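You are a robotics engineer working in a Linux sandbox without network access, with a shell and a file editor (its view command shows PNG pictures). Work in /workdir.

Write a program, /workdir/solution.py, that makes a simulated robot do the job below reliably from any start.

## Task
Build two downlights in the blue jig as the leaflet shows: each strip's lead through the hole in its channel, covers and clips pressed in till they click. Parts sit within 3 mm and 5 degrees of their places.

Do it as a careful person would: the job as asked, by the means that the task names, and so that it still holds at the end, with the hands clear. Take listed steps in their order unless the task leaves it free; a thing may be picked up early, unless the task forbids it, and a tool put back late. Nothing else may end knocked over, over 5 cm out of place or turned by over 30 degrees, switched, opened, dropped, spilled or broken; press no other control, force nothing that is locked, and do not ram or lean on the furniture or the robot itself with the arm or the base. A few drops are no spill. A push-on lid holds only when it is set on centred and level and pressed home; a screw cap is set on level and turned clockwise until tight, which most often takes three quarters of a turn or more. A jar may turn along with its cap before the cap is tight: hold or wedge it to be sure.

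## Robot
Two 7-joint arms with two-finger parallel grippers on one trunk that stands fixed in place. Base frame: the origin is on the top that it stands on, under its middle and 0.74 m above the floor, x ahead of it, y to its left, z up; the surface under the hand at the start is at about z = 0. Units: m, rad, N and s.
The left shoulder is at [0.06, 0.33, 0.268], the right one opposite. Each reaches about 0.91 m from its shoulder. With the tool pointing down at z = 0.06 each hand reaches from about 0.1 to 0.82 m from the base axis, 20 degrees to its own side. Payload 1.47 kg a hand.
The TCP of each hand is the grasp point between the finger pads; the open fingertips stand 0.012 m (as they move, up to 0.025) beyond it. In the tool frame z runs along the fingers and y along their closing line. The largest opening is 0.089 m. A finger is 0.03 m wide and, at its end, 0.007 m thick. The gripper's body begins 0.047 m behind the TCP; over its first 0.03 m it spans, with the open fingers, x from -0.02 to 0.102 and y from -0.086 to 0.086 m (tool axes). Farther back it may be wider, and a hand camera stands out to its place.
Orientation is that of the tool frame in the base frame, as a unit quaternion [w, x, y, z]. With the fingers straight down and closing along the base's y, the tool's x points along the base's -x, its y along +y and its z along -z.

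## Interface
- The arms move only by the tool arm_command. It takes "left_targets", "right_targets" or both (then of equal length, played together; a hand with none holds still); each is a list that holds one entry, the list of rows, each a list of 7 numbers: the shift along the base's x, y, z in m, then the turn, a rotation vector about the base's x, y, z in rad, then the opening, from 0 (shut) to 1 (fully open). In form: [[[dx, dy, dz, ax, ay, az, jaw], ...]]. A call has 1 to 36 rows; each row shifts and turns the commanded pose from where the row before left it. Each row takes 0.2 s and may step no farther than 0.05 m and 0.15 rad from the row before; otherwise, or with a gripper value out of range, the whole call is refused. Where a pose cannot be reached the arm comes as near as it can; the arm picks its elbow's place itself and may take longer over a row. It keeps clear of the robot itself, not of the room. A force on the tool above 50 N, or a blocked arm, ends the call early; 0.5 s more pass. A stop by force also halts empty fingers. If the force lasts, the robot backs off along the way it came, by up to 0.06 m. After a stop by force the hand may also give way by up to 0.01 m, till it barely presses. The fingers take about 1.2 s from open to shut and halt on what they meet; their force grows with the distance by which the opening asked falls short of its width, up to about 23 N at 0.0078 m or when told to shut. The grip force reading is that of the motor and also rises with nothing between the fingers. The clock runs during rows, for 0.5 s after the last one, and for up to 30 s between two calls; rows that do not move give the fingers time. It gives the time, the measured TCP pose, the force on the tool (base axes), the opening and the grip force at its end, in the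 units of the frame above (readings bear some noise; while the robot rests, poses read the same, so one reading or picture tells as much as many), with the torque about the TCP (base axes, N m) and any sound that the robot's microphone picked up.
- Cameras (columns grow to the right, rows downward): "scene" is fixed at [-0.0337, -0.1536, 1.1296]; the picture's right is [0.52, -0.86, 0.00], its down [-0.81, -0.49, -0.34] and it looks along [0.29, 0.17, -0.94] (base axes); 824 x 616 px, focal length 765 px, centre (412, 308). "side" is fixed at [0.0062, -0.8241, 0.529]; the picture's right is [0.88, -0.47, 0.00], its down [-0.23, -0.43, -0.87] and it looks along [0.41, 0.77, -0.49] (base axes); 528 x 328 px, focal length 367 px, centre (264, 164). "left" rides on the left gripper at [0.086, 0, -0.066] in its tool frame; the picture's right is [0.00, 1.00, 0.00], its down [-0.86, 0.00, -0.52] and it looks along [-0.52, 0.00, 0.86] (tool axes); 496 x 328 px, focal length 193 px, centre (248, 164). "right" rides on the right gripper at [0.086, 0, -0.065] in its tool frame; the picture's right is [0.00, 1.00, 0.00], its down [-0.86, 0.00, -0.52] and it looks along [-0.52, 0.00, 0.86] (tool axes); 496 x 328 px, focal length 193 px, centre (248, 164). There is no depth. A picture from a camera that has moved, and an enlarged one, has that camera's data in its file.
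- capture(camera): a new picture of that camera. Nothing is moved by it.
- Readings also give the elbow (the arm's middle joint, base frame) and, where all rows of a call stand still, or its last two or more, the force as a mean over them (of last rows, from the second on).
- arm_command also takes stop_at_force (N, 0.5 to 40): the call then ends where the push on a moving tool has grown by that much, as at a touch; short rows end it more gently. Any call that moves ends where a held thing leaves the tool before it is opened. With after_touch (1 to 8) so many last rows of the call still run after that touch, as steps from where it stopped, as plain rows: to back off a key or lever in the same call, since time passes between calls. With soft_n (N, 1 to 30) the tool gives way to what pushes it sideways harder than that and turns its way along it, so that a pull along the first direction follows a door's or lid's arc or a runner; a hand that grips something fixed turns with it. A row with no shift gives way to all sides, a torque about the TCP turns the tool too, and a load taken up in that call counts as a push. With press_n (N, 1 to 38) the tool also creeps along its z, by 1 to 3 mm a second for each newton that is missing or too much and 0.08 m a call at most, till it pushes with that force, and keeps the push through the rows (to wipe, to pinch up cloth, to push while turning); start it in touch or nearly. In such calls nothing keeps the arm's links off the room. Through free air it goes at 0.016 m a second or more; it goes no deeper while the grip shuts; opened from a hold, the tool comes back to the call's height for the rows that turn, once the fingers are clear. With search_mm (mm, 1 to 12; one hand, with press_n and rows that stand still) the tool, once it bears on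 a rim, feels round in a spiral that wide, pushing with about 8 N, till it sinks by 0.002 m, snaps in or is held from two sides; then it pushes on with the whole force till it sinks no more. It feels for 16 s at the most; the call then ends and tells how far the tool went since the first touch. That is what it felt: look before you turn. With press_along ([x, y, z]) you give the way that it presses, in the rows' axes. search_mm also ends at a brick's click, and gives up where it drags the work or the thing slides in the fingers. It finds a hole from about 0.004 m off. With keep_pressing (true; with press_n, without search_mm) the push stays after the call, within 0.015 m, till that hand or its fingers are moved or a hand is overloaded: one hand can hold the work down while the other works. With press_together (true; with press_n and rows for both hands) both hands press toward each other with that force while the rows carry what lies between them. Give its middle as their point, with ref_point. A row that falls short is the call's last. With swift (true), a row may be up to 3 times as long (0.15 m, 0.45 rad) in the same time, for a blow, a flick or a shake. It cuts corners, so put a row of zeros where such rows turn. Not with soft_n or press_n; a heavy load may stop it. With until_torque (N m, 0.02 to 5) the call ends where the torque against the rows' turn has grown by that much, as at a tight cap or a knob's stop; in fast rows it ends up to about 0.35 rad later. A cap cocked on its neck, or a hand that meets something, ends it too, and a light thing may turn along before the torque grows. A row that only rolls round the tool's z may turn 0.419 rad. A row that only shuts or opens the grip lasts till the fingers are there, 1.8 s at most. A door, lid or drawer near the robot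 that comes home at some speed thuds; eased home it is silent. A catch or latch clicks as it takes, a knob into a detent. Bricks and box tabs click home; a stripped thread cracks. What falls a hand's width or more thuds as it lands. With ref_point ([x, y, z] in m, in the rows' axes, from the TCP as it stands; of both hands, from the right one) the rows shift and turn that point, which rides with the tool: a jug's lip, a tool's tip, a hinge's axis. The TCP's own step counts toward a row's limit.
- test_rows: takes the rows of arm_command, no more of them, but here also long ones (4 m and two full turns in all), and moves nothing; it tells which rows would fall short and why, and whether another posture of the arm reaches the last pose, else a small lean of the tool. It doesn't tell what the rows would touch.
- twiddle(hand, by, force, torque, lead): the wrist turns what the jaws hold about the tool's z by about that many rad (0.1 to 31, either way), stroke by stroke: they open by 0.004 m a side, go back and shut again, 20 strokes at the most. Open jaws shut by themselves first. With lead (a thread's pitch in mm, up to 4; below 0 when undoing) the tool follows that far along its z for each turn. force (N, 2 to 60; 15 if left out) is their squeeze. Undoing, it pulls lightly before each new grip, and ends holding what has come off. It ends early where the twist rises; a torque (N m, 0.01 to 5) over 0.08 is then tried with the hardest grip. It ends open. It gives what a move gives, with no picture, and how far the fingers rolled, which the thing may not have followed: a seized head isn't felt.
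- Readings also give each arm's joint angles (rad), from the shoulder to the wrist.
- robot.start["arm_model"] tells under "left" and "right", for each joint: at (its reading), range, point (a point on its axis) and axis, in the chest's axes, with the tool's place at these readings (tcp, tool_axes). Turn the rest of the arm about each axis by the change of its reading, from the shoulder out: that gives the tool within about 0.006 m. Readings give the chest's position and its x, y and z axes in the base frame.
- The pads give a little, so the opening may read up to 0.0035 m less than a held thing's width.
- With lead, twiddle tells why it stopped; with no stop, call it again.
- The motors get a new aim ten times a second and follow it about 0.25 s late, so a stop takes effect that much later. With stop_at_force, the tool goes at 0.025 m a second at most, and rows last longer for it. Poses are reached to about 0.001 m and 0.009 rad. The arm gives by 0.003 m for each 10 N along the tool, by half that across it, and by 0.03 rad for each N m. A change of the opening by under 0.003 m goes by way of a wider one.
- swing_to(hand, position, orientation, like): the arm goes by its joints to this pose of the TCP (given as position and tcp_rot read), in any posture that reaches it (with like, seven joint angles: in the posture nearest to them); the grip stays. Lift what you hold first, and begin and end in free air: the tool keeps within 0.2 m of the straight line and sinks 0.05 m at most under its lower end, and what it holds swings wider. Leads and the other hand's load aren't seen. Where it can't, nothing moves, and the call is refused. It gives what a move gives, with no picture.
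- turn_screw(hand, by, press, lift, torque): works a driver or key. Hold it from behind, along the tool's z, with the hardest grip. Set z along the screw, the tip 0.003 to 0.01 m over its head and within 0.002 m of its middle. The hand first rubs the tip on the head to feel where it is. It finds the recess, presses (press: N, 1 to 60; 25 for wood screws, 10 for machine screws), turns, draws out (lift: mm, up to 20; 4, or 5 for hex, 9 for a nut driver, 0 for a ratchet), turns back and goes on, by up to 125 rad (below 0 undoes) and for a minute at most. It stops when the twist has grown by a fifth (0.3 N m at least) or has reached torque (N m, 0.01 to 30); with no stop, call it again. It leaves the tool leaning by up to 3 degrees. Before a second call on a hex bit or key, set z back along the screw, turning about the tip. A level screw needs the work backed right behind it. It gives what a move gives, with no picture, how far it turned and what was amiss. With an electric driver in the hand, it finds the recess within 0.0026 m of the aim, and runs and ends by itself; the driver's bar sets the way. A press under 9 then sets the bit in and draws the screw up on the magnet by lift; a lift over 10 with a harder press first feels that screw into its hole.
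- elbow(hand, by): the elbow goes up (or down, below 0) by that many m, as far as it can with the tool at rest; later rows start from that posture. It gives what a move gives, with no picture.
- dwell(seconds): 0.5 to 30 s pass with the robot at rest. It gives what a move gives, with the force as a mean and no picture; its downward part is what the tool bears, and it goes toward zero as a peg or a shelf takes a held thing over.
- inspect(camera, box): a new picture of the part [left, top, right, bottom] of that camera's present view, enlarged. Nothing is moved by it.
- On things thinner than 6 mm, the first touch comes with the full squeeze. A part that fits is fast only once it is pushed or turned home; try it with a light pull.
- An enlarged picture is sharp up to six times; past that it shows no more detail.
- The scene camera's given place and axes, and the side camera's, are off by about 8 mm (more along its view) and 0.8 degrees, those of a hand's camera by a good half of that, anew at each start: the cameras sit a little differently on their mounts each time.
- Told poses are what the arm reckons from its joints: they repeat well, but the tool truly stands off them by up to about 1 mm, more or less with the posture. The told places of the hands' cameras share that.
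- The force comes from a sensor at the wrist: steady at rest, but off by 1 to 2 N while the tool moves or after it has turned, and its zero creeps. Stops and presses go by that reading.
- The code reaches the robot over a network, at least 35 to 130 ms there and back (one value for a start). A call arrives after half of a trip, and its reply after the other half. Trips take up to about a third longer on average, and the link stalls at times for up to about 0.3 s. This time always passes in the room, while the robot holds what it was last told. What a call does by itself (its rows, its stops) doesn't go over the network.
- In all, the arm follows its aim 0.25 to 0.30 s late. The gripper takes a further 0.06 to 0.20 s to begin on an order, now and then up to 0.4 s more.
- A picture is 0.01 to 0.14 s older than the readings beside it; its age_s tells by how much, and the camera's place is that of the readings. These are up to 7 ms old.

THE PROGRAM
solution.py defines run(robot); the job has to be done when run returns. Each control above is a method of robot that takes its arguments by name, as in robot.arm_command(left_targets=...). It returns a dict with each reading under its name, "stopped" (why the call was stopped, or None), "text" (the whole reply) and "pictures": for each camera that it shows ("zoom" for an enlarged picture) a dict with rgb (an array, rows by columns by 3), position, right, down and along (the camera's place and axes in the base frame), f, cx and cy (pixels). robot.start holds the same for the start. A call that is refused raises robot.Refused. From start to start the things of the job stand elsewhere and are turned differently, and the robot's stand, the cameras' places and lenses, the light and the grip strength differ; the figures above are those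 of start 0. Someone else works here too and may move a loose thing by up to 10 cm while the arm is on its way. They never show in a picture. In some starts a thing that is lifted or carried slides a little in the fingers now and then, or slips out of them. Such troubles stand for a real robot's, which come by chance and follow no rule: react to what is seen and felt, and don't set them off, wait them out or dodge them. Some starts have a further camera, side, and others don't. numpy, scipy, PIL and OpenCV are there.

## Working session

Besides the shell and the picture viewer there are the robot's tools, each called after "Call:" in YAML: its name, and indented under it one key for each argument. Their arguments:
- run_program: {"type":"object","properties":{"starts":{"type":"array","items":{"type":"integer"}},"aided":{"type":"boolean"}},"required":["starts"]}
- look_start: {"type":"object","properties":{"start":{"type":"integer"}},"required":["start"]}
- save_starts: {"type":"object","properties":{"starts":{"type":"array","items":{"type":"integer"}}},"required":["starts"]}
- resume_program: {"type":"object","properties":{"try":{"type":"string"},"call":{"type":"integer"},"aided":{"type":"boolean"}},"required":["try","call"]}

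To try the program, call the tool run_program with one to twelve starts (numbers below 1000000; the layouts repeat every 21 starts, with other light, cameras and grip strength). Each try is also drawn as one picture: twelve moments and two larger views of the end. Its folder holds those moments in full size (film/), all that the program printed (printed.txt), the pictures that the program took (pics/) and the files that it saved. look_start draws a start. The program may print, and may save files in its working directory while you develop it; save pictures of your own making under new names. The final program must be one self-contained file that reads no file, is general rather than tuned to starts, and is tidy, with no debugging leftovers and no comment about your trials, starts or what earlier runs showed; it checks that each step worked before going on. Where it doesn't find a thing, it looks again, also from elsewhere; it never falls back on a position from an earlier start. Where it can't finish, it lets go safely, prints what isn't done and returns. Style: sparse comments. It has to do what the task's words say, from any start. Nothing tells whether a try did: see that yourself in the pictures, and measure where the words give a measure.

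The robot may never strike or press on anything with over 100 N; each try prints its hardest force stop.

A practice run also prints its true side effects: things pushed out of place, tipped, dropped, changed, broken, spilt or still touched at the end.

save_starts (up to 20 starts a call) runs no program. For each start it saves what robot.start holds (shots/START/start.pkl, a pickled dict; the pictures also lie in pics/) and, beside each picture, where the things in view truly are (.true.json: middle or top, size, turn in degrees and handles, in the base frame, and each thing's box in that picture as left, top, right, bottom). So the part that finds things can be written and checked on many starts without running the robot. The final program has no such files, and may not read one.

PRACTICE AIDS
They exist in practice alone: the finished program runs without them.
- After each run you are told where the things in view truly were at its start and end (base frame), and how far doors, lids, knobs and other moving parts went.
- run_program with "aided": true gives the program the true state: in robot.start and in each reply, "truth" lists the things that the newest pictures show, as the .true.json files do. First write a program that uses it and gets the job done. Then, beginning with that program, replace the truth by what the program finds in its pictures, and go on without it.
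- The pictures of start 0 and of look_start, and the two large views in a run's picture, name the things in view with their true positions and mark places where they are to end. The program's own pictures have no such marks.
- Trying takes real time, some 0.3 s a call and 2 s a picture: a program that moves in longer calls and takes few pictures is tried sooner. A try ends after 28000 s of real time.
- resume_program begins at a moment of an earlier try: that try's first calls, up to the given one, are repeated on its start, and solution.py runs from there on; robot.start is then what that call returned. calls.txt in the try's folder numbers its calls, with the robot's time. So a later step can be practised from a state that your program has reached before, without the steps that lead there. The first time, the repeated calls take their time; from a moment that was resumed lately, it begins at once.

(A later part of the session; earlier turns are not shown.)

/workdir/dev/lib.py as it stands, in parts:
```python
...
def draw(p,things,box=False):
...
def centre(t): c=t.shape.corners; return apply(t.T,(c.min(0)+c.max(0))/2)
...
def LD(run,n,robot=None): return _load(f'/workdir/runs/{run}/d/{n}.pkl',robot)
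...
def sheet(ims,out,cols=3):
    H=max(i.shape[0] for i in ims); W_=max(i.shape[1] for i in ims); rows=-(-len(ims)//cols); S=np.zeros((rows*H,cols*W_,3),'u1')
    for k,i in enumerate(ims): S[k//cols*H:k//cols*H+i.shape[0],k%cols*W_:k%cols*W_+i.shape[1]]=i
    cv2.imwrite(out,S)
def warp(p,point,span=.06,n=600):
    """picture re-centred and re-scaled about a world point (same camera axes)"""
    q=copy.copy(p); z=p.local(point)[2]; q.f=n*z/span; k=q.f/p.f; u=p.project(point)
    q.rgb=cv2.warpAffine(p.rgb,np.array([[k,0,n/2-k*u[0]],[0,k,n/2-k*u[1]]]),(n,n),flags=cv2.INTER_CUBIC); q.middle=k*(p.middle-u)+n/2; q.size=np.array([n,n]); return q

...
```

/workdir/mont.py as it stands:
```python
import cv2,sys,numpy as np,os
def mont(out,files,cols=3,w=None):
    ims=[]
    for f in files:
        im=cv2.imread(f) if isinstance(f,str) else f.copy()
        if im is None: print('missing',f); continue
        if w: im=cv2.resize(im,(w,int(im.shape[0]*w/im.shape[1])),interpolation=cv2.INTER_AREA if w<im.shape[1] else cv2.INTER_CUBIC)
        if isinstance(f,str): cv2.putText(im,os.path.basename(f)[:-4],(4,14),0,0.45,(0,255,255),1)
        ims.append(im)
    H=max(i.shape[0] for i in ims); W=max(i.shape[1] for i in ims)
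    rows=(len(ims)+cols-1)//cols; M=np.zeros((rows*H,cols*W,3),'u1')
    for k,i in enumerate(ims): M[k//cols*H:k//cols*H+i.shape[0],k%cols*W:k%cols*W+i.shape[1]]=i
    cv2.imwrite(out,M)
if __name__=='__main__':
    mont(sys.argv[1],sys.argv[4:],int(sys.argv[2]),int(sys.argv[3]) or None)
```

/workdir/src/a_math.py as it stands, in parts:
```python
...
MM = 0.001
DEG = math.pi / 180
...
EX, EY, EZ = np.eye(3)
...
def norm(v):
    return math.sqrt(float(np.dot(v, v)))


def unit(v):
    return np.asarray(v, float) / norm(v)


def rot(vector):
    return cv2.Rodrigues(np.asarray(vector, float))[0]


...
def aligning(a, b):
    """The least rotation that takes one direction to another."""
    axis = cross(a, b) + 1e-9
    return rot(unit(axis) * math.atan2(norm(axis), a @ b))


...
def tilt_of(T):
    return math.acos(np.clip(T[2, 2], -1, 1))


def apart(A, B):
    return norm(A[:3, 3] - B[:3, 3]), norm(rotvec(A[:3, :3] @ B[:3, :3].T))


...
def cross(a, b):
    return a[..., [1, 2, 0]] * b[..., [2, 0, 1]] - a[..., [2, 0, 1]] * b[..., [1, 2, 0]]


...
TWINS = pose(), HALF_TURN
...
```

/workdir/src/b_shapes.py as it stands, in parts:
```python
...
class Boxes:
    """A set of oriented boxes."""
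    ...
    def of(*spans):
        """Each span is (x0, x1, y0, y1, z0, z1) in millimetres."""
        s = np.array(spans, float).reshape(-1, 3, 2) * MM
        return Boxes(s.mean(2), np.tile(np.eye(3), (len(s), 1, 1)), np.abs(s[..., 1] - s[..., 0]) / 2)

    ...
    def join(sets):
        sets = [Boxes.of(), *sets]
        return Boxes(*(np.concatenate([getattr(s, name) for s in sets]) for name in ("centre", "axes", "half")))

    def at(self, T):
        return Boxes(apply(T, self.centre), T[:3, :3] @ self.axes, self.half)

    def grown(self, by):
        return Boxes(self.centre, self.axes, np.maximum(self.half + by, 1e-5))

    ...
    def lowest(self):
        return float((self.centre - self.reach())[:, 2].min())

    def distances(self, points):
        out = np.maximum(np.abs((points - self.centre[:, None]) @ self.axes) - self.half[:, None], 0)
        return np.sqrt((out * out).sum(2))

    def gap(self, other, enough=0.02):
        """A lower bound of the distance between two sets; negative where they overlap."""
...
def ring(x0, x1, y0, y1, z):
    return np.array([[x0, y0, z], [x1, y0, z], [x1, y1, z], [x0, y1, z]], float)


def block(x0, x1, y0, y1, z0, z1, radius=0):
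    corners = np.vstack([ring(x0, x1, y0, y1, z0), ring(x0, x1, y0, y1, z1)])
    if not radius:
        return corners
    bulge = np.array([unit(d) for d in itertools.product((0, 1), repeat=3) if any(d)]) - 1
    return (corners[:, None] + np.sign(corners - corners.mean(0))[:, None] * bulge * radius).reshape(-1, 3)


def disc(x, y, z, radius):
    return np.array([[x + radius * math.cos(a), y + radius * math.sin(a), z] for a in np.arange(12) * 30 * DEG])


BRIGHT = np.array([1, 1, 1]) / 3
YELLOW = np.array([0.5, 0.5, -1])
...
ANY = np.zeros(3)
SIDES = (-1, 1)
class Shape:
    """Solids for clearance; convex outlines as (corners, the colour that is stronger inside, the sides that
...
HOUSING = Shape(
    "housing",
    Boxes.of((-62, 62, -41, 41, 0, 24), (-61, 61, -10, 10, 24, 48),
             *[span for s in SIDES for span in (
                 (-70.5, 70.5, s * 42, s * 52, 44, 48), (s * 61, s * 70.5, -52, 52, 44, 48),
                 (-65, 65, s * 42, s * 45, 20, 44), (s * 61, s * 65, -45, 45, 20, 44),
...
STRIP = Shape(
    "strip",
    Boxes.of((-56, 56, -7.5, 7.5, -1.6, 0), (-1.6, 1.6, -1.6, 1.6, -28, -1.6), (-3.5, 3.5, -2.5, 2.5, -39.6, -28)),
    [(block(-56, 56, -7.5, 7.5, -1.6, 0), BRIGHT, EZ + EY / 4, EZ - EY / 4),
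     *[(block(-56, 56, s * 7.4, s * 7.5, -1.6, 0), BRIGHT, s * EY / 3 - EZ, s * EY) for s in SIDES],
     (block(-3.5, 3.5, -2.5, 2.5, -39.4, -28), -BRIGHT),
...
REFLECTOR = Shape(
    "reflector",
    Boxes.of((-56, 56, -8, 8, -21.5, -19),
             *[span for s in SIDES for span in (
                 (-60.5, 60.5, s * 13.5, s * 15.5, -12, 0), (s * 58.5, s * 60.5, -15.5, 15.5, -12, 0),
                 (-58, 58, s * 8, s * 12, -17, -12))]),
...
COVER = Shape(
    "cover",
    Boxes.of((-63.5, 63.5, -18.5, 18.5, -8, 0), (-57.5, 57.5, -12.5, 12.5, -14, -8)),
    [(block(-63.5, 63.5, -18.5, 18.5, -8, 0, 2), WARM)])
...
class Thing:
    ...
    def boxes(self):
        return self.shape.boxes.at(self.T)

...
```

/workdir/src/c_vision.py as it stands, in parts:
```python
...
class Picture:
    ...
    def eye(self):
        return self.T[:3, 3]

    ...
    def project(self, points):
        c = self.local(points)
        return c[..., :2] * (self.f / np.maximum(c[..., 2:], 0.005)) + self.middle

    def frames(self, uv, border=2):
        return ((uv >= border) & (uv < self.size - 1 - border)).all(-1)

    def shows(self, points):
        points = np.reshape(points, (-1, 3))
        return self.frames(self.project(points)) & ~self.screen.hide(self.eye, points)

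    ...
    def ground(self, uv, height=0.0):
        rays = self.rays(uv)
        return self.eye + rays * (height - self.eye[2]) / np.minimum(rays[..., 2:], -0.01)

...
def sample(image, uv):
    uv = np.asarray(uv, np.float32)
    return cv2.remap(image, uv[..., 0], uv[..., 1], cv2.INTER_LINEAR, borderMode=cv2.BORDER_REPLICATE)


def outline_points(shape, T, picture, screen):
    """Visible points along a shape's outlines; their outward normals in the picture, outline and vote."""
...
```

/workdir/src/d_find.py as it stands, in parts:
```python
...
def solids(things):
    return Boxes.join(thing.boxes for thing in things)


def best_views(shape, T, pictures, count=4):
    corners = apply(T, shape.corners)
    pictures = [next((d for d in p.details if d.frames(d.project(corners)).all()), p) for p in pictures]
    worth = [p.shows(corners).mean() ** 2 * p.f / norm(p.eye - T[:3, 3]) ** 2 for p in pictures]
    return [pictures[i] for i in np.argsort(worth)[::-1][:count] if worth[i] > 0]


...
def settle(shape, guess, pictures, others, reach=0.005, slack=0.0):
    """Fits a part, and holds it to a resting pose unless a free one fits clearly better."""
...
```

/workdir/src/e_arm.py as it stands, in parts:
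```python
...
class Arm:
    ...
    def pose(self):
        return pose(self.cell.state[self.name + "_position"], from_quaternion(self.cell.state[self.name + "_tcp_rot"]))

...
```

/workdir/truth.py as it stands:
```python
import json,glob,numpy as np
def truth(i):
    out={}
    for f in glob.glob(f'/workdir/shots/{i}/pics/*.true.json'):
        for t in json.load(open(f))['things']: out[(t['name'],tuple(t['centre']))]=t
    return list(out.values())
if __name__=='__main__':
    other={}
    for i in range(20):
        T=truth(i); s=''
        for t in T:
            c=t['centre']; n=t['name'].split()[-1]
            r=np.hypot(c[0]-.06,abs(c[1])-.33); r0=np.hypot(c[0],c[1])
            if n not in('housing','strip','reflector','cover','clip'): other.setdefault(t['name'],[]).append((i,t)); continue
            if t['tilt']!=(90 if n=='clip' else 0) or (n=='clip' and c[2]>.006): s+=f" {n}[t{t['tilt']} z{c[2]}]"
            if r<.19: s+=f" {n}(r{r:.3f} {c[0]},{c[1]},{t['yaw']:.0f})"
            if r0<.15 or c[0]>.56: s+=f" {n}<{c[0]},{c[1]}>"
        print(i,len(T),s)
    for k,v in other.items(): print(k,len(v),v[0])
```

```bash
cd /workdir && cat src/h_hands.py; cat > /tmp/a.py <<'E'
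exec(open('/workdir/dev/lib.py').read())
d=LD('015_start48','drop4')
for t in d['truth'][:4]: print(t)
E
python3 /tmp/a.py | cut -c1-400
```

```text
# ---------------------------------------------------------------- taking, passing, setting down and pressing

# In mm: a part's seat in what takes it; how far above it the part is still clear; how far short of it it may stop.
SEATS = {HOUSING: (0, 65, 30), STRIP: (0, 26, 25.6), REFLECTOR: (0, 26, 47.3), COVER: (0, 26, 56), CLIP: (82, 0, 26.4)}
CLEAR_ABOVE = {HOUSING: 18, STRIP: 46, REFLECTOR: 28, COVER: 12, CLIP: 16}
STOP_SHORT = {HOUSING: 6, STRIP: 3.5, REFLECTOR: 9, COVER: 3, CLIP: 4}
NUDGES = ((0, 0), (-1.5, 0), (1.5, 0), (0, 1.5), (0, -1.5), (-3, 0), (3, 0), (-4.5, 0), (4.5, 0))
SNAPPING = (COVER, CLIP)
UNMOVED = spread(0.1, 0.1)
SLID = spread((10, 0.1, 10), (0.1, 15, 0.1))
COCKED = spread((1, 0.5, 1), (10, 3, 10))
SLIDES = [pose(), pose(EZ * 0.004), *(pose(EX * s * 0.007) for s in SIDES),
          *(turn(EY, s * angle * DEG) for s in SIDES for angle in (12, 25))]
COCKINGS = [turn(EX, roll * DEG) @ turn(EZ, yaw * DEG) for roll in (0, 14, -14) for yaw in (0, 6, -6)]
LEVEL = spread((20, 20, 0.05), (0.05, 0.05, 20))
UPRIGHT = spread(20, (0.05, 0.05, 20))
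TOUCH, BUMP = 3.5, 8


def locate_load(holder, picture, slack):
    """Fits a held part, which is taken to lie as it was gripped unless a slid or cocked pose fits clearly better."""
    def fit(change, doubt, reach):
        pads = pose(EZ * (fingertip(holder.width) - 0.005))
        guess = holder.pose @ pads @ change @ inv(pads) @ holder.load.T
        return fit_pose(holder.load.shape, guess, [picture], doubt, reach, slack=slack, axes=holder.pose[:3, :3])

    best = fit(pose(), UNMOVED, 0.001)
    for changes, doubt, enough in ((SLIDES, SLID, 0.9), (COCKINGS, COCKED, 0.6)):
        if best.belief < enough:
            moved = max((fit(change, doubt, 0.006) for change in changes), key=lambda fit: fit.belief)
            if moved.belief > max(best.belief + 0.12, min(best.belief + 0.35, 0.75)):
                best = moved
    return best


def check_load(arm):
    load = arm.load
    picture = arm.close_up(load.boxes.at(arm.pose).corners())
    fit = locate_load(arm, picture, 0.3 * MM)
    DEBUG("load", Thing(load.shape, arm.pose @ load.T), fit, picture, arm.pose)
    load.T = inv(arm.pose) @ fit.T


def sight(thing, arm, pictures):
    """Measures a thing that an arm is about to grip."""
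    if arm.other.load:
        fit = locate_load(arm.other, pictures[-1], 0.7 * MM)
    else:
        others = arm.cell.others(thing).grown(-MM)
        fit = max((fit_pose(thing.shape, thing.T, pictures, STANDING, reach / len(pictures), others, 0.25 * MM)
                   for reach in (0.003, 0.007)), key=lambda fit: fit.belief)
    DEBUG("take", thing, fit, pictures[-1])
    plain = thing.shape is not CLIP and tilt_of(thing.T) < 10 * DEG
    if fit.belief > (0.72 if plain else 0.52) * thing.belief:
        thing.T = fit.T
    elif len(pictures) == 1 and not arm.other.load:
        raise Setback(f"the {thing.shape.name} is not where it was seen")


def take(thing, visit):
    """Grips a thing, after looking at it from the hover and again from close above."""
    arm, grasp, cell = visit.arm, visit.grasp, visit.arm.cell
    tool = inv(thing.T) @ visit.goal
    tips = finger_boxes(grasp.width).at(visit.goal).corners()
    depth = (thing.boxes.corners() @ visit.back).max() - (tips @ visit.back).min()

    def fail(why):
        arm.grip(visit.opening)
        raise Setback(f"the fingers {why} the {thing.shape.name}")

    cell.tried.append((arm, thing.T @ grasp.tool))
    arm.swing(visit.q, visit.hover)
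    arm.grip(visit.opening)
    pictures = []
    for distance, step, still, force in ((min(depth + 0.012, 0.04), 0.005, 2, BUMP), (0, 0.003, 0, TOUCH)):
        pictures.append(arm.close_up(thing.boxes.corners()))
        sight(thing, arm, pictures)
        visit.goal = thing.T @ tool
        visit.goal = raised(visit.goal, max(MM - finger_boxes(grasp.width).at(visit.goal).lowest(), 0))
        if (hand_boxes(visit.opening, grasp.width).at(visit.goal).gap(cell.solid(thing)) < -MM
                or apart(visit.goal, visit.hover)[1] > 15 * DEG):
            cell.to_check = []
            fail("have no room at")
        arm.glide(visit.before(distance), step, still, stop_at_force=force)
        if apart(arm.pose, visit.before(distance))[0] > 0.003:
            fail("did not get to")
    arm.grip(0)
    askew = abs(arm.opening - grasp.width) > 0.0035
    if arm.opening < 0.0007 or (askew and (grasp.firm or arm.opening > visit.opening - 0.002)):
        fail("did not shut on")
    arm.load, arm.width = Thing(thing.shape, inv(grasp.tool)), round(arm.opening, 3) if askew else grasp.width
    arm.load.T[[0, 2], 3] += (inv(arm.pose) @ thing.T - inv(tool))[[0, 2], 3]


def let_go(arm, opening):
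    arm.load = None
    arm.grip(opening)


def pick_up(thing, visit):
    arm, cell = visit.arm, visit.arm.cell
    DEBUG("plan", thing, visit)
    cell.to_check, cell.clicked = [thing.position], False
    arm.other.park()
    take(thing, visit)
    if arm.glide(visit.before(0.02), 0.005, 0, stop_at_force=BUMP + 2):
        arm.glide(visit.goal, 0.003, 0, stop_at_force=TOUCH)
        let_go(arm, visit.opening)
        raise Setback(f"the {thing.shape.name} is caught")
    cell.things.remove(thing)
    cell.to_check = []
    arm.glide(visit.hover)
    check_load(arm)


def hand_over(giver, thing, targets):
    """Passes the held thing to the other arm, for setting it on one of the targets."""
    visits = Planner(giver.cell, thing).meeting(giver, giver.load.T, giver.width, targets, 0.002)
    if not visits:
        raise Setback(f"no way to pass the {thing.shape.name} to the other hand")
    give, receive = visits
    giver.swing(give.q, give.hover)
    giver.glide(give.goal)
    thing.T = giver.pose @ giver.load.T
    receive.goal = thing.T @ receive.grasp.tool
    take(thing, receive)
    let_go(giver, give.opening)
    giver.glide(give.hover, 0.01, 0)
    giver.park()
    check_load(receive.arm)


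def aim_at(visit, shape):
    """Measures the load and what is to take it, and returns how far above the goal the load is still clear."""
    arm, target, base = visit.arm, visit.target, visit.target.base
    check_load(arm)
    if base:
        picture = arm.close_up(base.boxes.corners())
        others = Boxes.join([arm.cell.others(base), arm.load.boxes.at(arm.pose)]).grown(1.5 * MM)
        fit = fit_pose(base.shape, base.T, [picture], UPRIGHT if shape is CLIP else LEVEL, 0.004, others, 0.15 * MM)
        DEBUG("base", base, fit, picture)
        if fit.support > 0.6:
            base.T = fit.T
    visit.goal = target.release(arm.load, arm.width)
    if apart(visit.goal, visit.hover)[1] > 20 * DEG:
        raise Setback(f"the {shape.name} has turned in the fingers")
    return max(CLEAR_ABOVE[shape] * MM - (visit.goal @ arm.load.T - target.T)[2, 3], 0.005)


def lower(visit, shape):
    """Lowers the load till it is home, and tells whether it is. A clip is home only once it has clicked."""
    arm, cell = visit.arm, visit.arm.cell
    snaps = visit.target.base and shape in SNAPPING
    dropping = (visit.goal @ arm.load.T - visit.target.T)[2, 3] > 0.004
    beyond = 0.005 if snaps else 0 if dropping else 0.001
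    arm.glide(visit.before(-beyond), 0.001 if snaps else 0.002, 0, stop_at_force=TOUCH)
    short = (arm.pose - visit.goal)[2, 3] / MM
    DEBUG("touch", (arm.pose - visit.goal)[:3, 3] / MM, cell.clicked)
    if snaps and not cell.clicked and abs(short) < STOP_SHORT[shape]:
        arm.glide(raised(arm.pose, -0.008), 0.001, 0, stop_at_force=BUMP)
    return cell.clicked or not visit.target.base or (short < STOP_SHORT[shape] and not (snaps and shape is CLIP))


def set_down(arm, thing, targets):
    """Sets the held thing on one of the targets, feeling round for it if need be, and sees where it has come."""
    cell, shape = arm.cell, thing.shape
    visit = Planner(cell, thing).put(arm, arm.load.T, arm.width, targets)
    if not visit:
        raise Setback(f"no way to set the {shape.name} down")
    target = visit.target
    cell.tried.append((None, target.T))
    arm.swing(visit.q, visit.hover)
    cell.to_check.append(target.T[:3, 3])
    clear = aim_at(visit, shape)
    for x, y in NUDGES:
        if arm.glide(visit.before(clear), 0.005, stop_at_force=BUMP):
            break
        clear = aim_at(visit, shape)
        visit.goal = pose(cell.jig.T[:3, :3] @ [x, y, 0] * MM) @ visit.goal
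        arm.glide(visit.before(clear), 0.005, 0, stop_at_force=BUMP)
        if lower(visit, shape):
            let_go(arm, visit.opening)
            break
    if arm.load:
        raise Setback(f"the {shape.name} did not go home")
    thing.T = target.T
    cell.things.append(thing)
    arm.glide(visit.before(0.02), 0.005, 0, stop_at_force=BUMP)
    arm.glide(visit.hover)
    picture, others = arm.close_up(thing.boxes.corners()), cell.others(thing).grown(-0.5 * MM)
    if target.base:
        fit = fit_pose(shape, thing.T, [picture], LEVEL, 0.003, others, 0.4 * MM)
    else:
        fit = settle(shape, thing.T, [picture], others, 0.006, 0.3 * MM)
    DEBUG("placed", thing, fit, picture, target.T)
    if not cell.clicked:
        if fit.belief < (0.55 if target.base else 0.72):
            raise Setback(f"the {shape.name} is not seen where it was set down")
        thing.T, thing.belief = fit.T, fit.belief
    cell.to_check.pop()


def lay_down(arm):
    """Empties a hand over the clear bench; it may have caught its load again in an unknown way."""
    known = arm.load is not None
    if not known:
        arm.load, arm.width = Thing(Shape("part", Boxes.of((-60, 60, -25, 25, 10, 65))), pose()), arm.opening
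    thing = Thing(arm.load.shape, arm.pose @ arm.load.T)
    planner = Planner(arm.cell, thing)
    visit = ((known and planner.put(arm, arm.load.T, arm.width, planner.parking(rack=False)))
             or planner.put(arm, arm.load.T, arm.width, planner.anywhere(arm.load.T, arm.width)))
    try:
        if visit:
            arm.other.park()
            arm.swing(visit.q, visit.hover)
    finally:
        above = arm.pose
        arm.load = None
        fall = hand_boxes(arm.opening).at(above).lowest() - 0.003
        arm.glide(visit.goal if visit and known and arm.hover is not None else raised(above, -fall), 0.004, 0,
                  stop_at_force=TOUCH)
        arm.cell.to_check.append(arm.pose[:3, 3])
        arm.grip(arm.opening + 0.014)
        arm.glide(above)


def press(cell, thing):
    """Presses a seated cover or clip with the shut fingertips till it clicks."""
    visit = Planner(cell, thing).press()
    if not visit:
        raise Setback(f"no way to press the {thing.shape.name}")
    arm = visit.arm
    arm.other.park()
    arm.swing(visit.q, visit.hover)
    arm.grip(0)
    for along, force in ((0, 8), (30, 12), (-30, 12), (0, 25)) if thing.shape is COVER else ((0, 6), (0, 12)):
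        goal = pose(thing.T[:3, 0] * along * MM) @ visit.goal
        if cell.clicked or arm.glide(raised(goal, 0.008), 0.005, 0, stop_at_force=BUMP):
            break
        arm.glide(raised(goal, -0.025), 0.001, 0, stop_at_force=force)
        DEBUG("pressed", (arm.pose - goal)[:3, 3] / MM, cell.clicked)
        arm.glide(raised(goal, 0.008), still=0)
    arm.glide(visit.hover)
{'name': 'downlight housing', 'centre': [0.28, 0.005, 0.054], 'size': [0.175, 0.104, 0.048], 'yaw': 0.0, 'tilt': 0, 'foot_top_z': [0.03, 0.078]}
{'name': 'wired led strip', 'centre': [0.549, 0.408, 0.02], 'size': [0.112, 0.015, 0.04], 'yaw': 103.0, 'tilt': 0, 'foot_top_z': [0.0, 0.04]}
{'name': 'channel reflector', 'centre': [0.196, -0.106, 0.011], 'size': [0.121, 0.031, 0.021], 'yaw': -2.0, 'tilt': 0, 'foot_top_z': [0.0, 0.021]}
{'name': 'wired led strip', 'centre': [0.456, -0.12, 0.03], 'size': [0.112, 0.015, 0.04], 'yaw': 123.0, 'tilt': 48, 'foot_top_z': [-0.025, 0.085]}
```

```bash
cd /workdir && cat > dev/stray.py <<'E'
REFLECTOR_BODY = np.vstack([block(-60.5, 60.5, -15.5, 15.5, -12, 0), ring(-56, 56, -8, 8, -21.5)])
ASTRAY = {
    HOUSING: Shape("housing", HOUSING.boxes, [(ring(-70.5, 70.5, -52, 52, 48), ANY, EZ)]
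                   + [(ring(-61, 61, s * 10, s * 42, 48), -BRIGHT, EZ) for s in SIDES]),
    STRIP: Shape("strip", STRIP.boxes,
                 [(block(-56, 56, -7.5, 7.5, -1.6, 0), ANY), (block(-3.5, 3.5, -2.5, 2.5, -39.4, -28), -BRIGHT),
                  (np.vstack([disc(0, 0, -26, 1.6)[::2], disc(0, 0, -3, 1.6)[::2]]), -BRIGHT),
                  *[(ring(x - 2, x + 2, -2, 2, 0.6), YELLOW, EZ + EY / 4, EZ - EY / 4) for x in 18.7 * (np.arange(6) - 2.5)]],
                 main=3, rests=STRIP.rests),
    REFLECTOR: Shape("reflector", REFLECTOR.boxes,
                     [(REFLECTOR_BODY, ANY), (ring(-58.5, 58.5, -13.5, 13.5, 0), -BRIGHT, EZ), (ring(-54, 54, -6, 6, -21.5), ANY)],
                     main=2, rests=(EZ, -EZ, EY, -EY, unit((0, 0.785, 0.62)), unit((0, -0.785, 0.62)))),
    COVER: Shape("cover", COVER.boxes, [(block(-63.5, 63.5, -18.5, 18.5, -8, 0, 2), ANY), (block(-57.5, 57.5, -12.5, 12.5, -14, -8), ANY)],
                 rests=(EZ, -EZ, EY, -EY))}


def edge_field(picture):
    """For each pixel, the doubled angle of the edge there as a vector, of length 1 where the edge is plain."""
    smooth = cv2.GaussianBlur(picture.rgb.astype(np.float32), (0, 0), 1.0)
    gx, gy = (cv2.Sobel(smooth, cv2.CV_32F, *order, scale=1 / 8) for order in ((1, 0), (0, 1)))
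    return np.dstack([(gx * gx - gy * gy).sum(2), (2 * gx * gy).sum(2)]) / ((gx * gx + gy * gy).sum(2) + 20)[..., None]


def on_edges(field, uv, normals):
    x, y = normals[..., 0], normals[..., 1]
    found = sample(field, uv)
    along, across = found[..., 0] * (x * x - y * y) + found[..., 1] * 2 * x * y, np.hypot(found[..., 0], found[..., 1])
    return np.maximum(across - 4 * (across - along), 0)


def straight_edges(pictures, fields, inside, known):
    """Straight edges in space, as pairs of ends, from the heights at which several pictures agree on them."""
    heights = np.array(list(itertools.product(np.arange(0, 0.11, 0.003), repeat=2)))[..., None]
    share = np.linspace(0.1, 0.9, 8)[:, None]
    edges = []
    for picture in pictures:
        segments = cv2.createLineSegmentDetector().detect(picture.rgb[..., 0].copy())[0].reshape(-1, 2, 2)
        for ends in picture.ground(segments):
            if norm(ends[1] - ends[0]) < 0.03 or not picture.shows(ends).any():
                continue
            a, b = (ends + (picture.eye - ends) * heights / picture.eye[2]).transpose(1, 0, 2)
            length = np.linalg.norm(b - a, axis=1)
            keep = (length < 0.145) & (np.abs(b - a)[:, 2] < 0.8 * length)
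            if not keep.any(): continue
            a, b, length = a[keep], b[keep], length[keep]
            points, score = a[:, None] + share * (b - a)[:, None], np.zeros(len(a))
            for other, field in zip(pictures, fields):
                if other is not picture and other.shows(ends).any():
                    uv = other.project(points)
                    run = uv[:, -1:] - uv[:, :1]
                    normals = run[..., ::-1] * [1, -1] / np.linalg.norm(run, axis=2, keepdims=True)
                    score += (on_edges(field, uv, normals) * other.frames(uv)).mean(1) ** 2
            best = score.argmax()
            if score[best] > 0.5 and inside(a[best]):
                free = np.minimum(known.distances(points[best]).min(0) / 0.004, 1).mean()
                edges.append((min(score[best], 2) * length[best] * (0.2 + free), a[best], b[best]))
    distinct = []
    for _, a, b in sorted(edges, key=lambda edge: -edge[0]):
        if not any(max(norm(cross(end - c, unit(d - c))) for end in (a, b)) < 0.004 and norm(a + b - c - d) < 0.1 for c, d in distinct):
            distinct.append((a, b))
    return distinct


def poses_along(shape, a, b, pictures, fields, known):
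    """The likeliest poses of a part that has one of its long edges on a given one, with their scores."""
    corners = np.vstack([corners for corners, _, _ in shape.outlines[:shape.main]])
    half = corners[:, 0].max()
    ridges = np.unique(np.round(corners[corners[:, 0] > 0.05, 1:] / 0.002) * 0.002, axis=0)
    spare = half - norm(b - a) / 2 + 0.004
    if spare < 0:
        return []
    anchors = np.array([(x, *ridge) for x in np.linspace(-spare, spare, int(spare / 0.00125) + 1) for ridge in ridges])
    frame, middle = aligning(EX, unit(b - a)), (a + b) / 2
    views = [(p, f) for p, f in zip(pictures, fields) if p.shows(middle)[0]]
    found = []
    for roll in range(0, 360, 10):
        T = pose(middle, frame @ rot(EX * roll * DEG))
        shifts, hits, total = -anchors @ T[:3, :3].T, 0, 3
        for picture, field in views:
            points, normals, _, votes = outline_points(shape, T, picture, Boxes.of())
            if len(points):
                hits = hits + on_edges(field, picture.project(points + shifts[:, None]), normals) @ votes
                total += votes.sum()
        best = np.argmax(hits)
        found.append((np.max(hits) / total, pose(shifts[best]) @ T))
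    near = known.near(middle, 0.2)
    return [(score, T) for score, T in sorted(found, key=lambda f: -f[0])[:12]
            if shape.boxes.at(T).lowest() > -0.006 and shape.boxes.at(T).gap(near) > -0.006][:4]


def same_pose(A, B):
    return norm((A - B)[:3, 3]) < 0.005 and min(apart(A @ twin, B)[1] for twin in TWINS) < 15 * DEG


def find_strays(shape, pictures, known, inside):
    t0 = time.time()
    fields = [edge_field(picture) for picture in pictures]
    others = solids(known)
    edges = straight_edges(pictures, fields, inside, others)
    t1 = time.time()
    model = ASTRAY[shape]
    found = sorted((f for a, b in edges[:40] for f in poses_along(model, a, b, pictures, fields, others)), key=lambda f: -f[0])
    t2 = time.time()
    guesses = []
    for score, T in found:
        if len(guesses) < 20 and not any(same_pose(T, G) for _, G in guesses):
            guesses.append((score, T))
    fits = []
    for score, T in guesses:
        fit = settle(model, T, best_views(model, T, pictures), others.grown(-MM), 0.004, 0.3 * MM)
        fit.rough = score
        if shape.boxes.at(fit.T).lowest() > -0.003 and shape.boxes.at(fit.T).gap(others) > -0.003:
            fits.append(fit)
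    TIMES[:] = len(edges), t1 - t0, t2 - t1, time.time() - t2
    return sorted(fits, key=lambda fit: -fit.belief), edges
TIMES = []
E
cat > dev/t_stray.py <<'E'
exec(open('/workdir/dev/lib.py').read()); exec(open('/workdir/dev/stray.py').read())
NAMES={'downlight housing':HOUSING,'wired led strip':STRIP,'channel reflector':REFLECTOR}
def kind(t): return NAMES.get(t['name'], COVER if 'cover' in t['name'] else None)
for run in sys.argv[1:]:
    run,_,ks=run.partition(':'); ims=[]
    for k in (map(int,ks.split(',')) if ks else range(1,13)):
        try: d=LD('015_start'+run,f'drop{k}')
        except Exception as e: continue
        shape=d['shape']; P=d['pictures']
        inside=lambda p:(p[:2]>d['low']).all() and (p[:2]<d['high']).all()
        tr=[t for t in d['truth'] if kind(t) is shape and not any(x.shape is shape and norm(centre(x)-t['centre'])<.005 for x in d['things'])]
        fits,edges=find_strays(shape,P,d['things'],inside)
        out=[]
        for f in fits:
            if not any(same_pose(f.T,g.T) for g in out): out.append(f)
        def tag(f):
            c=centre(Thing(shape,f.T)); m=[i for i,t in enumerate(tr) if norm(c-t['centre'])<.005 and abs(tilt_of(f.T)/DEG-t['tilt'])<12]
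            return f"{f.belief:.2f}/{f.rough:.2f}"+(f"*{m[0]}" if m else "")
        print(run,k,shape.name,'| true',[(t['tilt'],int(sum(p.shows(np.array(t['centre']))[0] for p in P))) for t in tr],'|',' '.join(tag(f) for f in out[:6]),'|',np.round(TIMES,1),flush=True)
E
python3 dev/t_stray.py 43 46 > /tmp/o1 2>&1 & python3 dev/t_stray.py 48 55 > /tmp/o2 2>&1; wait; cat /tmp/o1 /tmp/o2 | cut -c1-200
```

```text
43 1 strip | true [(43, 3)] | 0.88/0.43*0 0.69/0.44 0.59/0.41 0.58/0.43 0.58/0.37 0.57/0.38 | [291.    2.1   1.8   0.7]
43 2 reflector | true [(51, 3)] | 0.68/0.66*0 0.55/0.56 0.54/0.54 0.52/0.53 0.47/0.56 | [194.    1.3   3.1   0.9]
43 3 cover | true [] | 0.96/0.79 0.75/0.51 0.69/0.52 0.65/0.52 0.57/0.57 0.55/0.52 | [234.    1.9   5.9   0.7]
43 4 strip | true [(43, 0), (75, 3)] | 0.85/0.49*1 0.65/0.49 0.56/0.51 0.56/0.46 0.55/0.41 0.54/0.43 | [144.    1.1   2.6   0.7]
43 5 reflector | true [(51, 2), (0, 3)] | 0.97/0.71*1 0.95/0.72*0 0.64/0.55 0.64/0.48 0.64/0.53 0.61/0.50 | [183.    1.4   4.1   0.8]
43 6 cover | true [(0, 3)] | 0.96/0.73*0 0.89/0.69 0.66/0.48 0.65/0.54 0.64/0.50 0.63/0.48 | [211.    1.5   5.4   0.7]
43 7 strip | true [(82, 3), (82, 3), (75, 1)] | 0.86/0.51*1 0.83/0.58*0 0.70/0.50 0.67/0.46 0.59/0.37 0.59/0.39 | [237.    1.5   1.6   0.7]
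43 8 reflector | true [(44, 3), (68, 2), (51, 1)] | 0.90/0.66*0 0.72/0.47 0.64/0.49 0.57/0.45 0.51/0.46 0.43/0.49 | [326.    2.7   3.6   0.8]
43 9 cover | true [(90, 3), (0, 3)] | 0.98/0.59*1 0.95/0.73 0.92/0.75*0 0.77/0.50 0.76/0.61*0 0.59/0.49 | [150.    1.1   6.    0.8]
43 10 strip | true [(82, 3), (0, 3), (82, 3), (82, 2)] | 0.85/0.54*2 0.81/0.42*0 0.64/0.47 0.57/0.38 0.52/0.43 0.51/0.41 | [319.    2.5   1.8   0.6]
43 11 reflector | true [(0, 3), (44, 1), (68, 2), (51, 1)] | 0.79/0.49*2 0.76/0.61 0.73/0.47 0.69/0.50 0.66/0.53 0.57/0.51 | [122.    1.    5.    0.8]
43 12 cover | true [(0, 3), (90, 1), (0, 3)] | 0.96/0.77*2 0.88/0.79*0 0.79/0.49 0.78/0.61 0.75/0.60 0.69/0.65 | [298.    2.6   7.8   0.7]
46 1 housing | true [(20, 3)] | 0.61/0.27 0.50/0.25 0.47/0.29 0.45/0.32 0.42/0.22 0.40/0.25 | [246.    1.6   1.5   1. ]
46 2 housing | true [(20, 1), (21, 3)] | 0.42/0.21 0.39/0.27 0.38/0.22 0.38/0.26 0.36/0.24 0.36/0.27 | [281.    2.2   1.9   0.7]
46 3 strip | true [(76, 3), (82, 3)] | 0.91/0.45*0 0.83/0.43*1 0.59/0.45 0.57/0.37 0.54/0.38 0.53/0.38 | [269.    2.    1.7   0.7]
46 4 reflector | true [(44, 3)] | 0.75/0.58 0.73/0.68*0 0.67/0.45 0.62/0.43 0.61/0.46 0.57/0.53 | [260.    1.8   3.5   0.7]
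46 5 cover | true [(0, 3)] | 0.80/0.59 0.79/0.64 0.69/0.54 0.69/0.51 0.68/0.62 0.65/0.53 | [285.    2.4   5.    0.6]
46 6 strip | true [(27, 3), (76, 3), (82, 2)] | 0.68/0.40*2 0.61/0.47 0.57/0.41 0.56/0.43 0.54/0.44 0.53/0.43 | [213.    1.4   2.3   0.7]
46 7 reflector | true [(6, 3), (44, 3)] | 0.97/0.79*0 0.80/0.55*1 0.70/0.52 0.69/0.52 0.65/0.56 0.63/0.55 | [226.    1.6   2.9   0.8]
46 8 cover | true [(0, 3), (0, 3)] | 0.93/0.86*1 0.82/0.48 0.78/0.50 0.76/0.50 0.74/0.53 0.72/0.50 | [238.    2.1   5.    0.6]
46 9 strip | true [(27, 3), (82, 3), (82, 3)] | 0.69/0.42 0.65/0.39 0.60/0.42 0.58/0.44 0.58/0.42 0.57/0.40 | [214.    1.5   1.5   0.6]
46 10 reflector | true [(12, 3), (6, 3), (44, 3)] | 0.97/0.62*0 0.96/0.64*1 0.83/0.58 0.79/0.56 0.78/0.55 0.63/0.56 | [278.    2.2   4.1   0.8]
46 11 cover | true [(180, 1), (0, 1)] | 0.83/0.54 0.83/0.62 0.82/0.57 0.79/0.60 0.79/0.59 0.75/0.54 | [164.    1.2   6.3   0.6]
48 1 strip | true [(180, 3)] | 0.57/0.44 0.57/0.45 0.55/0.44 0.54/0.40 0.53/0.40 0.52/0.41 | [157.    1.3   1.9   0.6]
48 2 reflector | true [(0, 3)] | 0.99/0.84*0 0.95/0.62 0.65/0.65 0.50/0.61 | [265.    2.    3.3   1. ]
48 3 cover | true [(0, 3)] | 0.98/0.65*0 0.79/0.54 0.75/0.58 0.74/0.53 0.73/0.52 0.70/0.59 | [200.    1.5   4.6   0.7]
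48 4 strip | true [(48, 3), (180, 1)] | 0.89/0.59*0 0.60/0.45 0.59/0.41 0.56/0.49 0.52/0.42 0.52/0.41 | [259.    2.    1.9   0.7]
48 5 reflector | true [(0, 3), (0, 3)] | 0.92/0.82*0 0.89/0.73*1 0.76/0.64 0.71/0.60 0.65/0.64 0.62/0.59 | [154.    1.2   3.4   1. ]
48 6 cover | true [(10, 3), (0, 0)] | 0.76/0.64 0.74/0.57 0.70/0.55 0.67/0.53 0.67/0.62 0.66/0.59 | [117.    0.8   6.4   0.6]
48 7 strip | true [(180, 0), (36, 2), (180, 3)] | 0.65/0.43 0.63/0.46 0.55/0.41 0.53/0.46 0.53/0.41 0.53/0.42 | [131.    1.    2.    0.8]
48 8 reflector | true [(0, 1), (0, 3), (0, 3)] | 0.95/0.86*2 0.67/0.58 0.65/0.60 0.61/0.58 0.61/0.61 0.60/0.56 | [111.    0.7   4.3   1. ]
48 9 cover | true [(10, 3), (0, 0)] | 0.79/0.67 0.77/0.64 0.74/0.41 0.71/0.55 0.70/0.63 0.59/0.44 | [206.    1.5   5.9   0.7]
48 10 reflector | true [(0, 2), (0, 3), (0, 3)] | 0.96/0.80*2 0.87/0.57 0.81/0.65 0.78/0.66 0.76/0.68 0.67/0.67 | [133.    0.9   3.5   0.9]
48 11 cover | true [(0, 2), (0, 0)] | 0.79/0.62 0.70/0.44 0.67/0.48 0.65/0.45 0.63/0.43 0.58/0.45 | [98.   0.8  9.2  0.6]
55 1 strip | true [(33, 3)] | 0.90/0.37*0 0.67/0.34 0.65/0.35 0.54/0.39 0.51/0.36 0.50/0.34 | [250.    2.1   1.8   0.6]
55 2 reflector | true [(0, 3)] | 0.91/0.89*0 0.77/0.61 0.65/0.59 0.62/0.53 0.60/0.68 0.60/0.52 | [201.    1.5   3.3   0.8]
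55 3 cover | true [(18, 3)] | 0.70/0.59 0.69/0.55 0.65/0.48 0.64/0.48 0.63/0.47 0.62/0.47 | [163.    1.1   5.6   0.6]
55 4 strip | true [(33, 2), (167, 3)] | 0.95/0.72*1 0.61/0.42 0.60/0.41 0.52/0.44 0.50/0.40 0.49/0.40 | [168.    1.1   1.8   0.6]
55 5 reflector | true [(51, 3), (18, 3)] | 0.74/0.45 0.59/0.45 0.55/0.57 0.47/0.52 0.44/0.48 0.43/0.46 | [155.    1.1   3.7   0.7]
55 6 cover | true [(18, 2), (0, 3)] | 1.00/0.90*1 0.70/0.46 0.69/0.44 0.65/0.46 0.64/0.50 0.60/0.52 | [190.    1.3   7.4   0.6]
55 7 strip | true [(82, 3), (35, 3), (167, 2)] | 0.91/0.60*0 0.64/0.44 0.62/0.42 0.62/0.43 0.61/0.36 0.55/0.38 | [208.    1.7   1.9   0.8]
55 8 reflector | true [(51, 3), (18, 3)] | 0.69/0.50 0.66/0.46 0.66/0.49 0.55/0.57 0.54/0.55 0.52/0.53 | [215.    1.5   3.8   0.7]
55 9 cover | true [(18, 3), (0, 2)] | 0.95/0.81*1 0.69/0.46 0.65/0.47 0.65/0.45 0.64/0.53 0.60/0.46 | [218.    1.8   6.6   0.7]
55 10 strip | true [(81, 0), (36, 0), (167, 1), (0, 3)] | 0.94/0.75*3 0.91/0.54*2 0.77/0.65 0.57/0.40 0.55/0.43 0.54/0.38 | [179.    1.2   1.8   0.6]
55 11 reflector | true [(51, 3), (18, 3)] | 0.75/0.66 0.67/0.51*1 0.62/0.57 0.62/0.46 0.51/0.56 0.47/0.50 | [147.    1.    2.8   0.7]
55 12 cover | true [(18, 3), (0, 3)] | 1.00/0.90*1 0.75/0.43 0.69/0.45 0.66/0.46 0.65/0.52 0.59/0.43 | [164.    1.2   7.2   0.6]
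```

```bash
cd /workdir && cat > dev/v_stray.py <<'E'
exec(open('/workdir/dev/lib.py').read()); exec(open('/workdir/dev/stray.py').read())
ims=[]
for a in sys.argv[1:]:
    run,k=a.split(':'); d=LD('015_start'+run,f'drop{k}'); shape=d['shape']; P=d['pictures']
    inside=lambda p:(p[:2]>d['low']).all() and (p[:2]<d['high']).all()
    fits,edges=find_strays(shape,P,d['things'],inside)
    for p in P[:3]:
        q=warp(p,d['point']*[1,1,0]+[0,0,.03],.36,540); im=draw(q,[Thing(ASTRAY[shape],f.T) for f in fits[:1]])
        for a,b in edges[:40]:
            u=(q.project(np.array([a,b]))*16).astype(int); cv2.line(im,tuple(u[0].tolist()),tuple(u[1].tolist()),(0,0,255),1,cv2.LINE_AA,4)
        ims.append(im)
sheet(ims,'v/s.png',3)
E
python3 dev/v_stray.py 46:2 48:1 55:3
```

```text
(no output)
```

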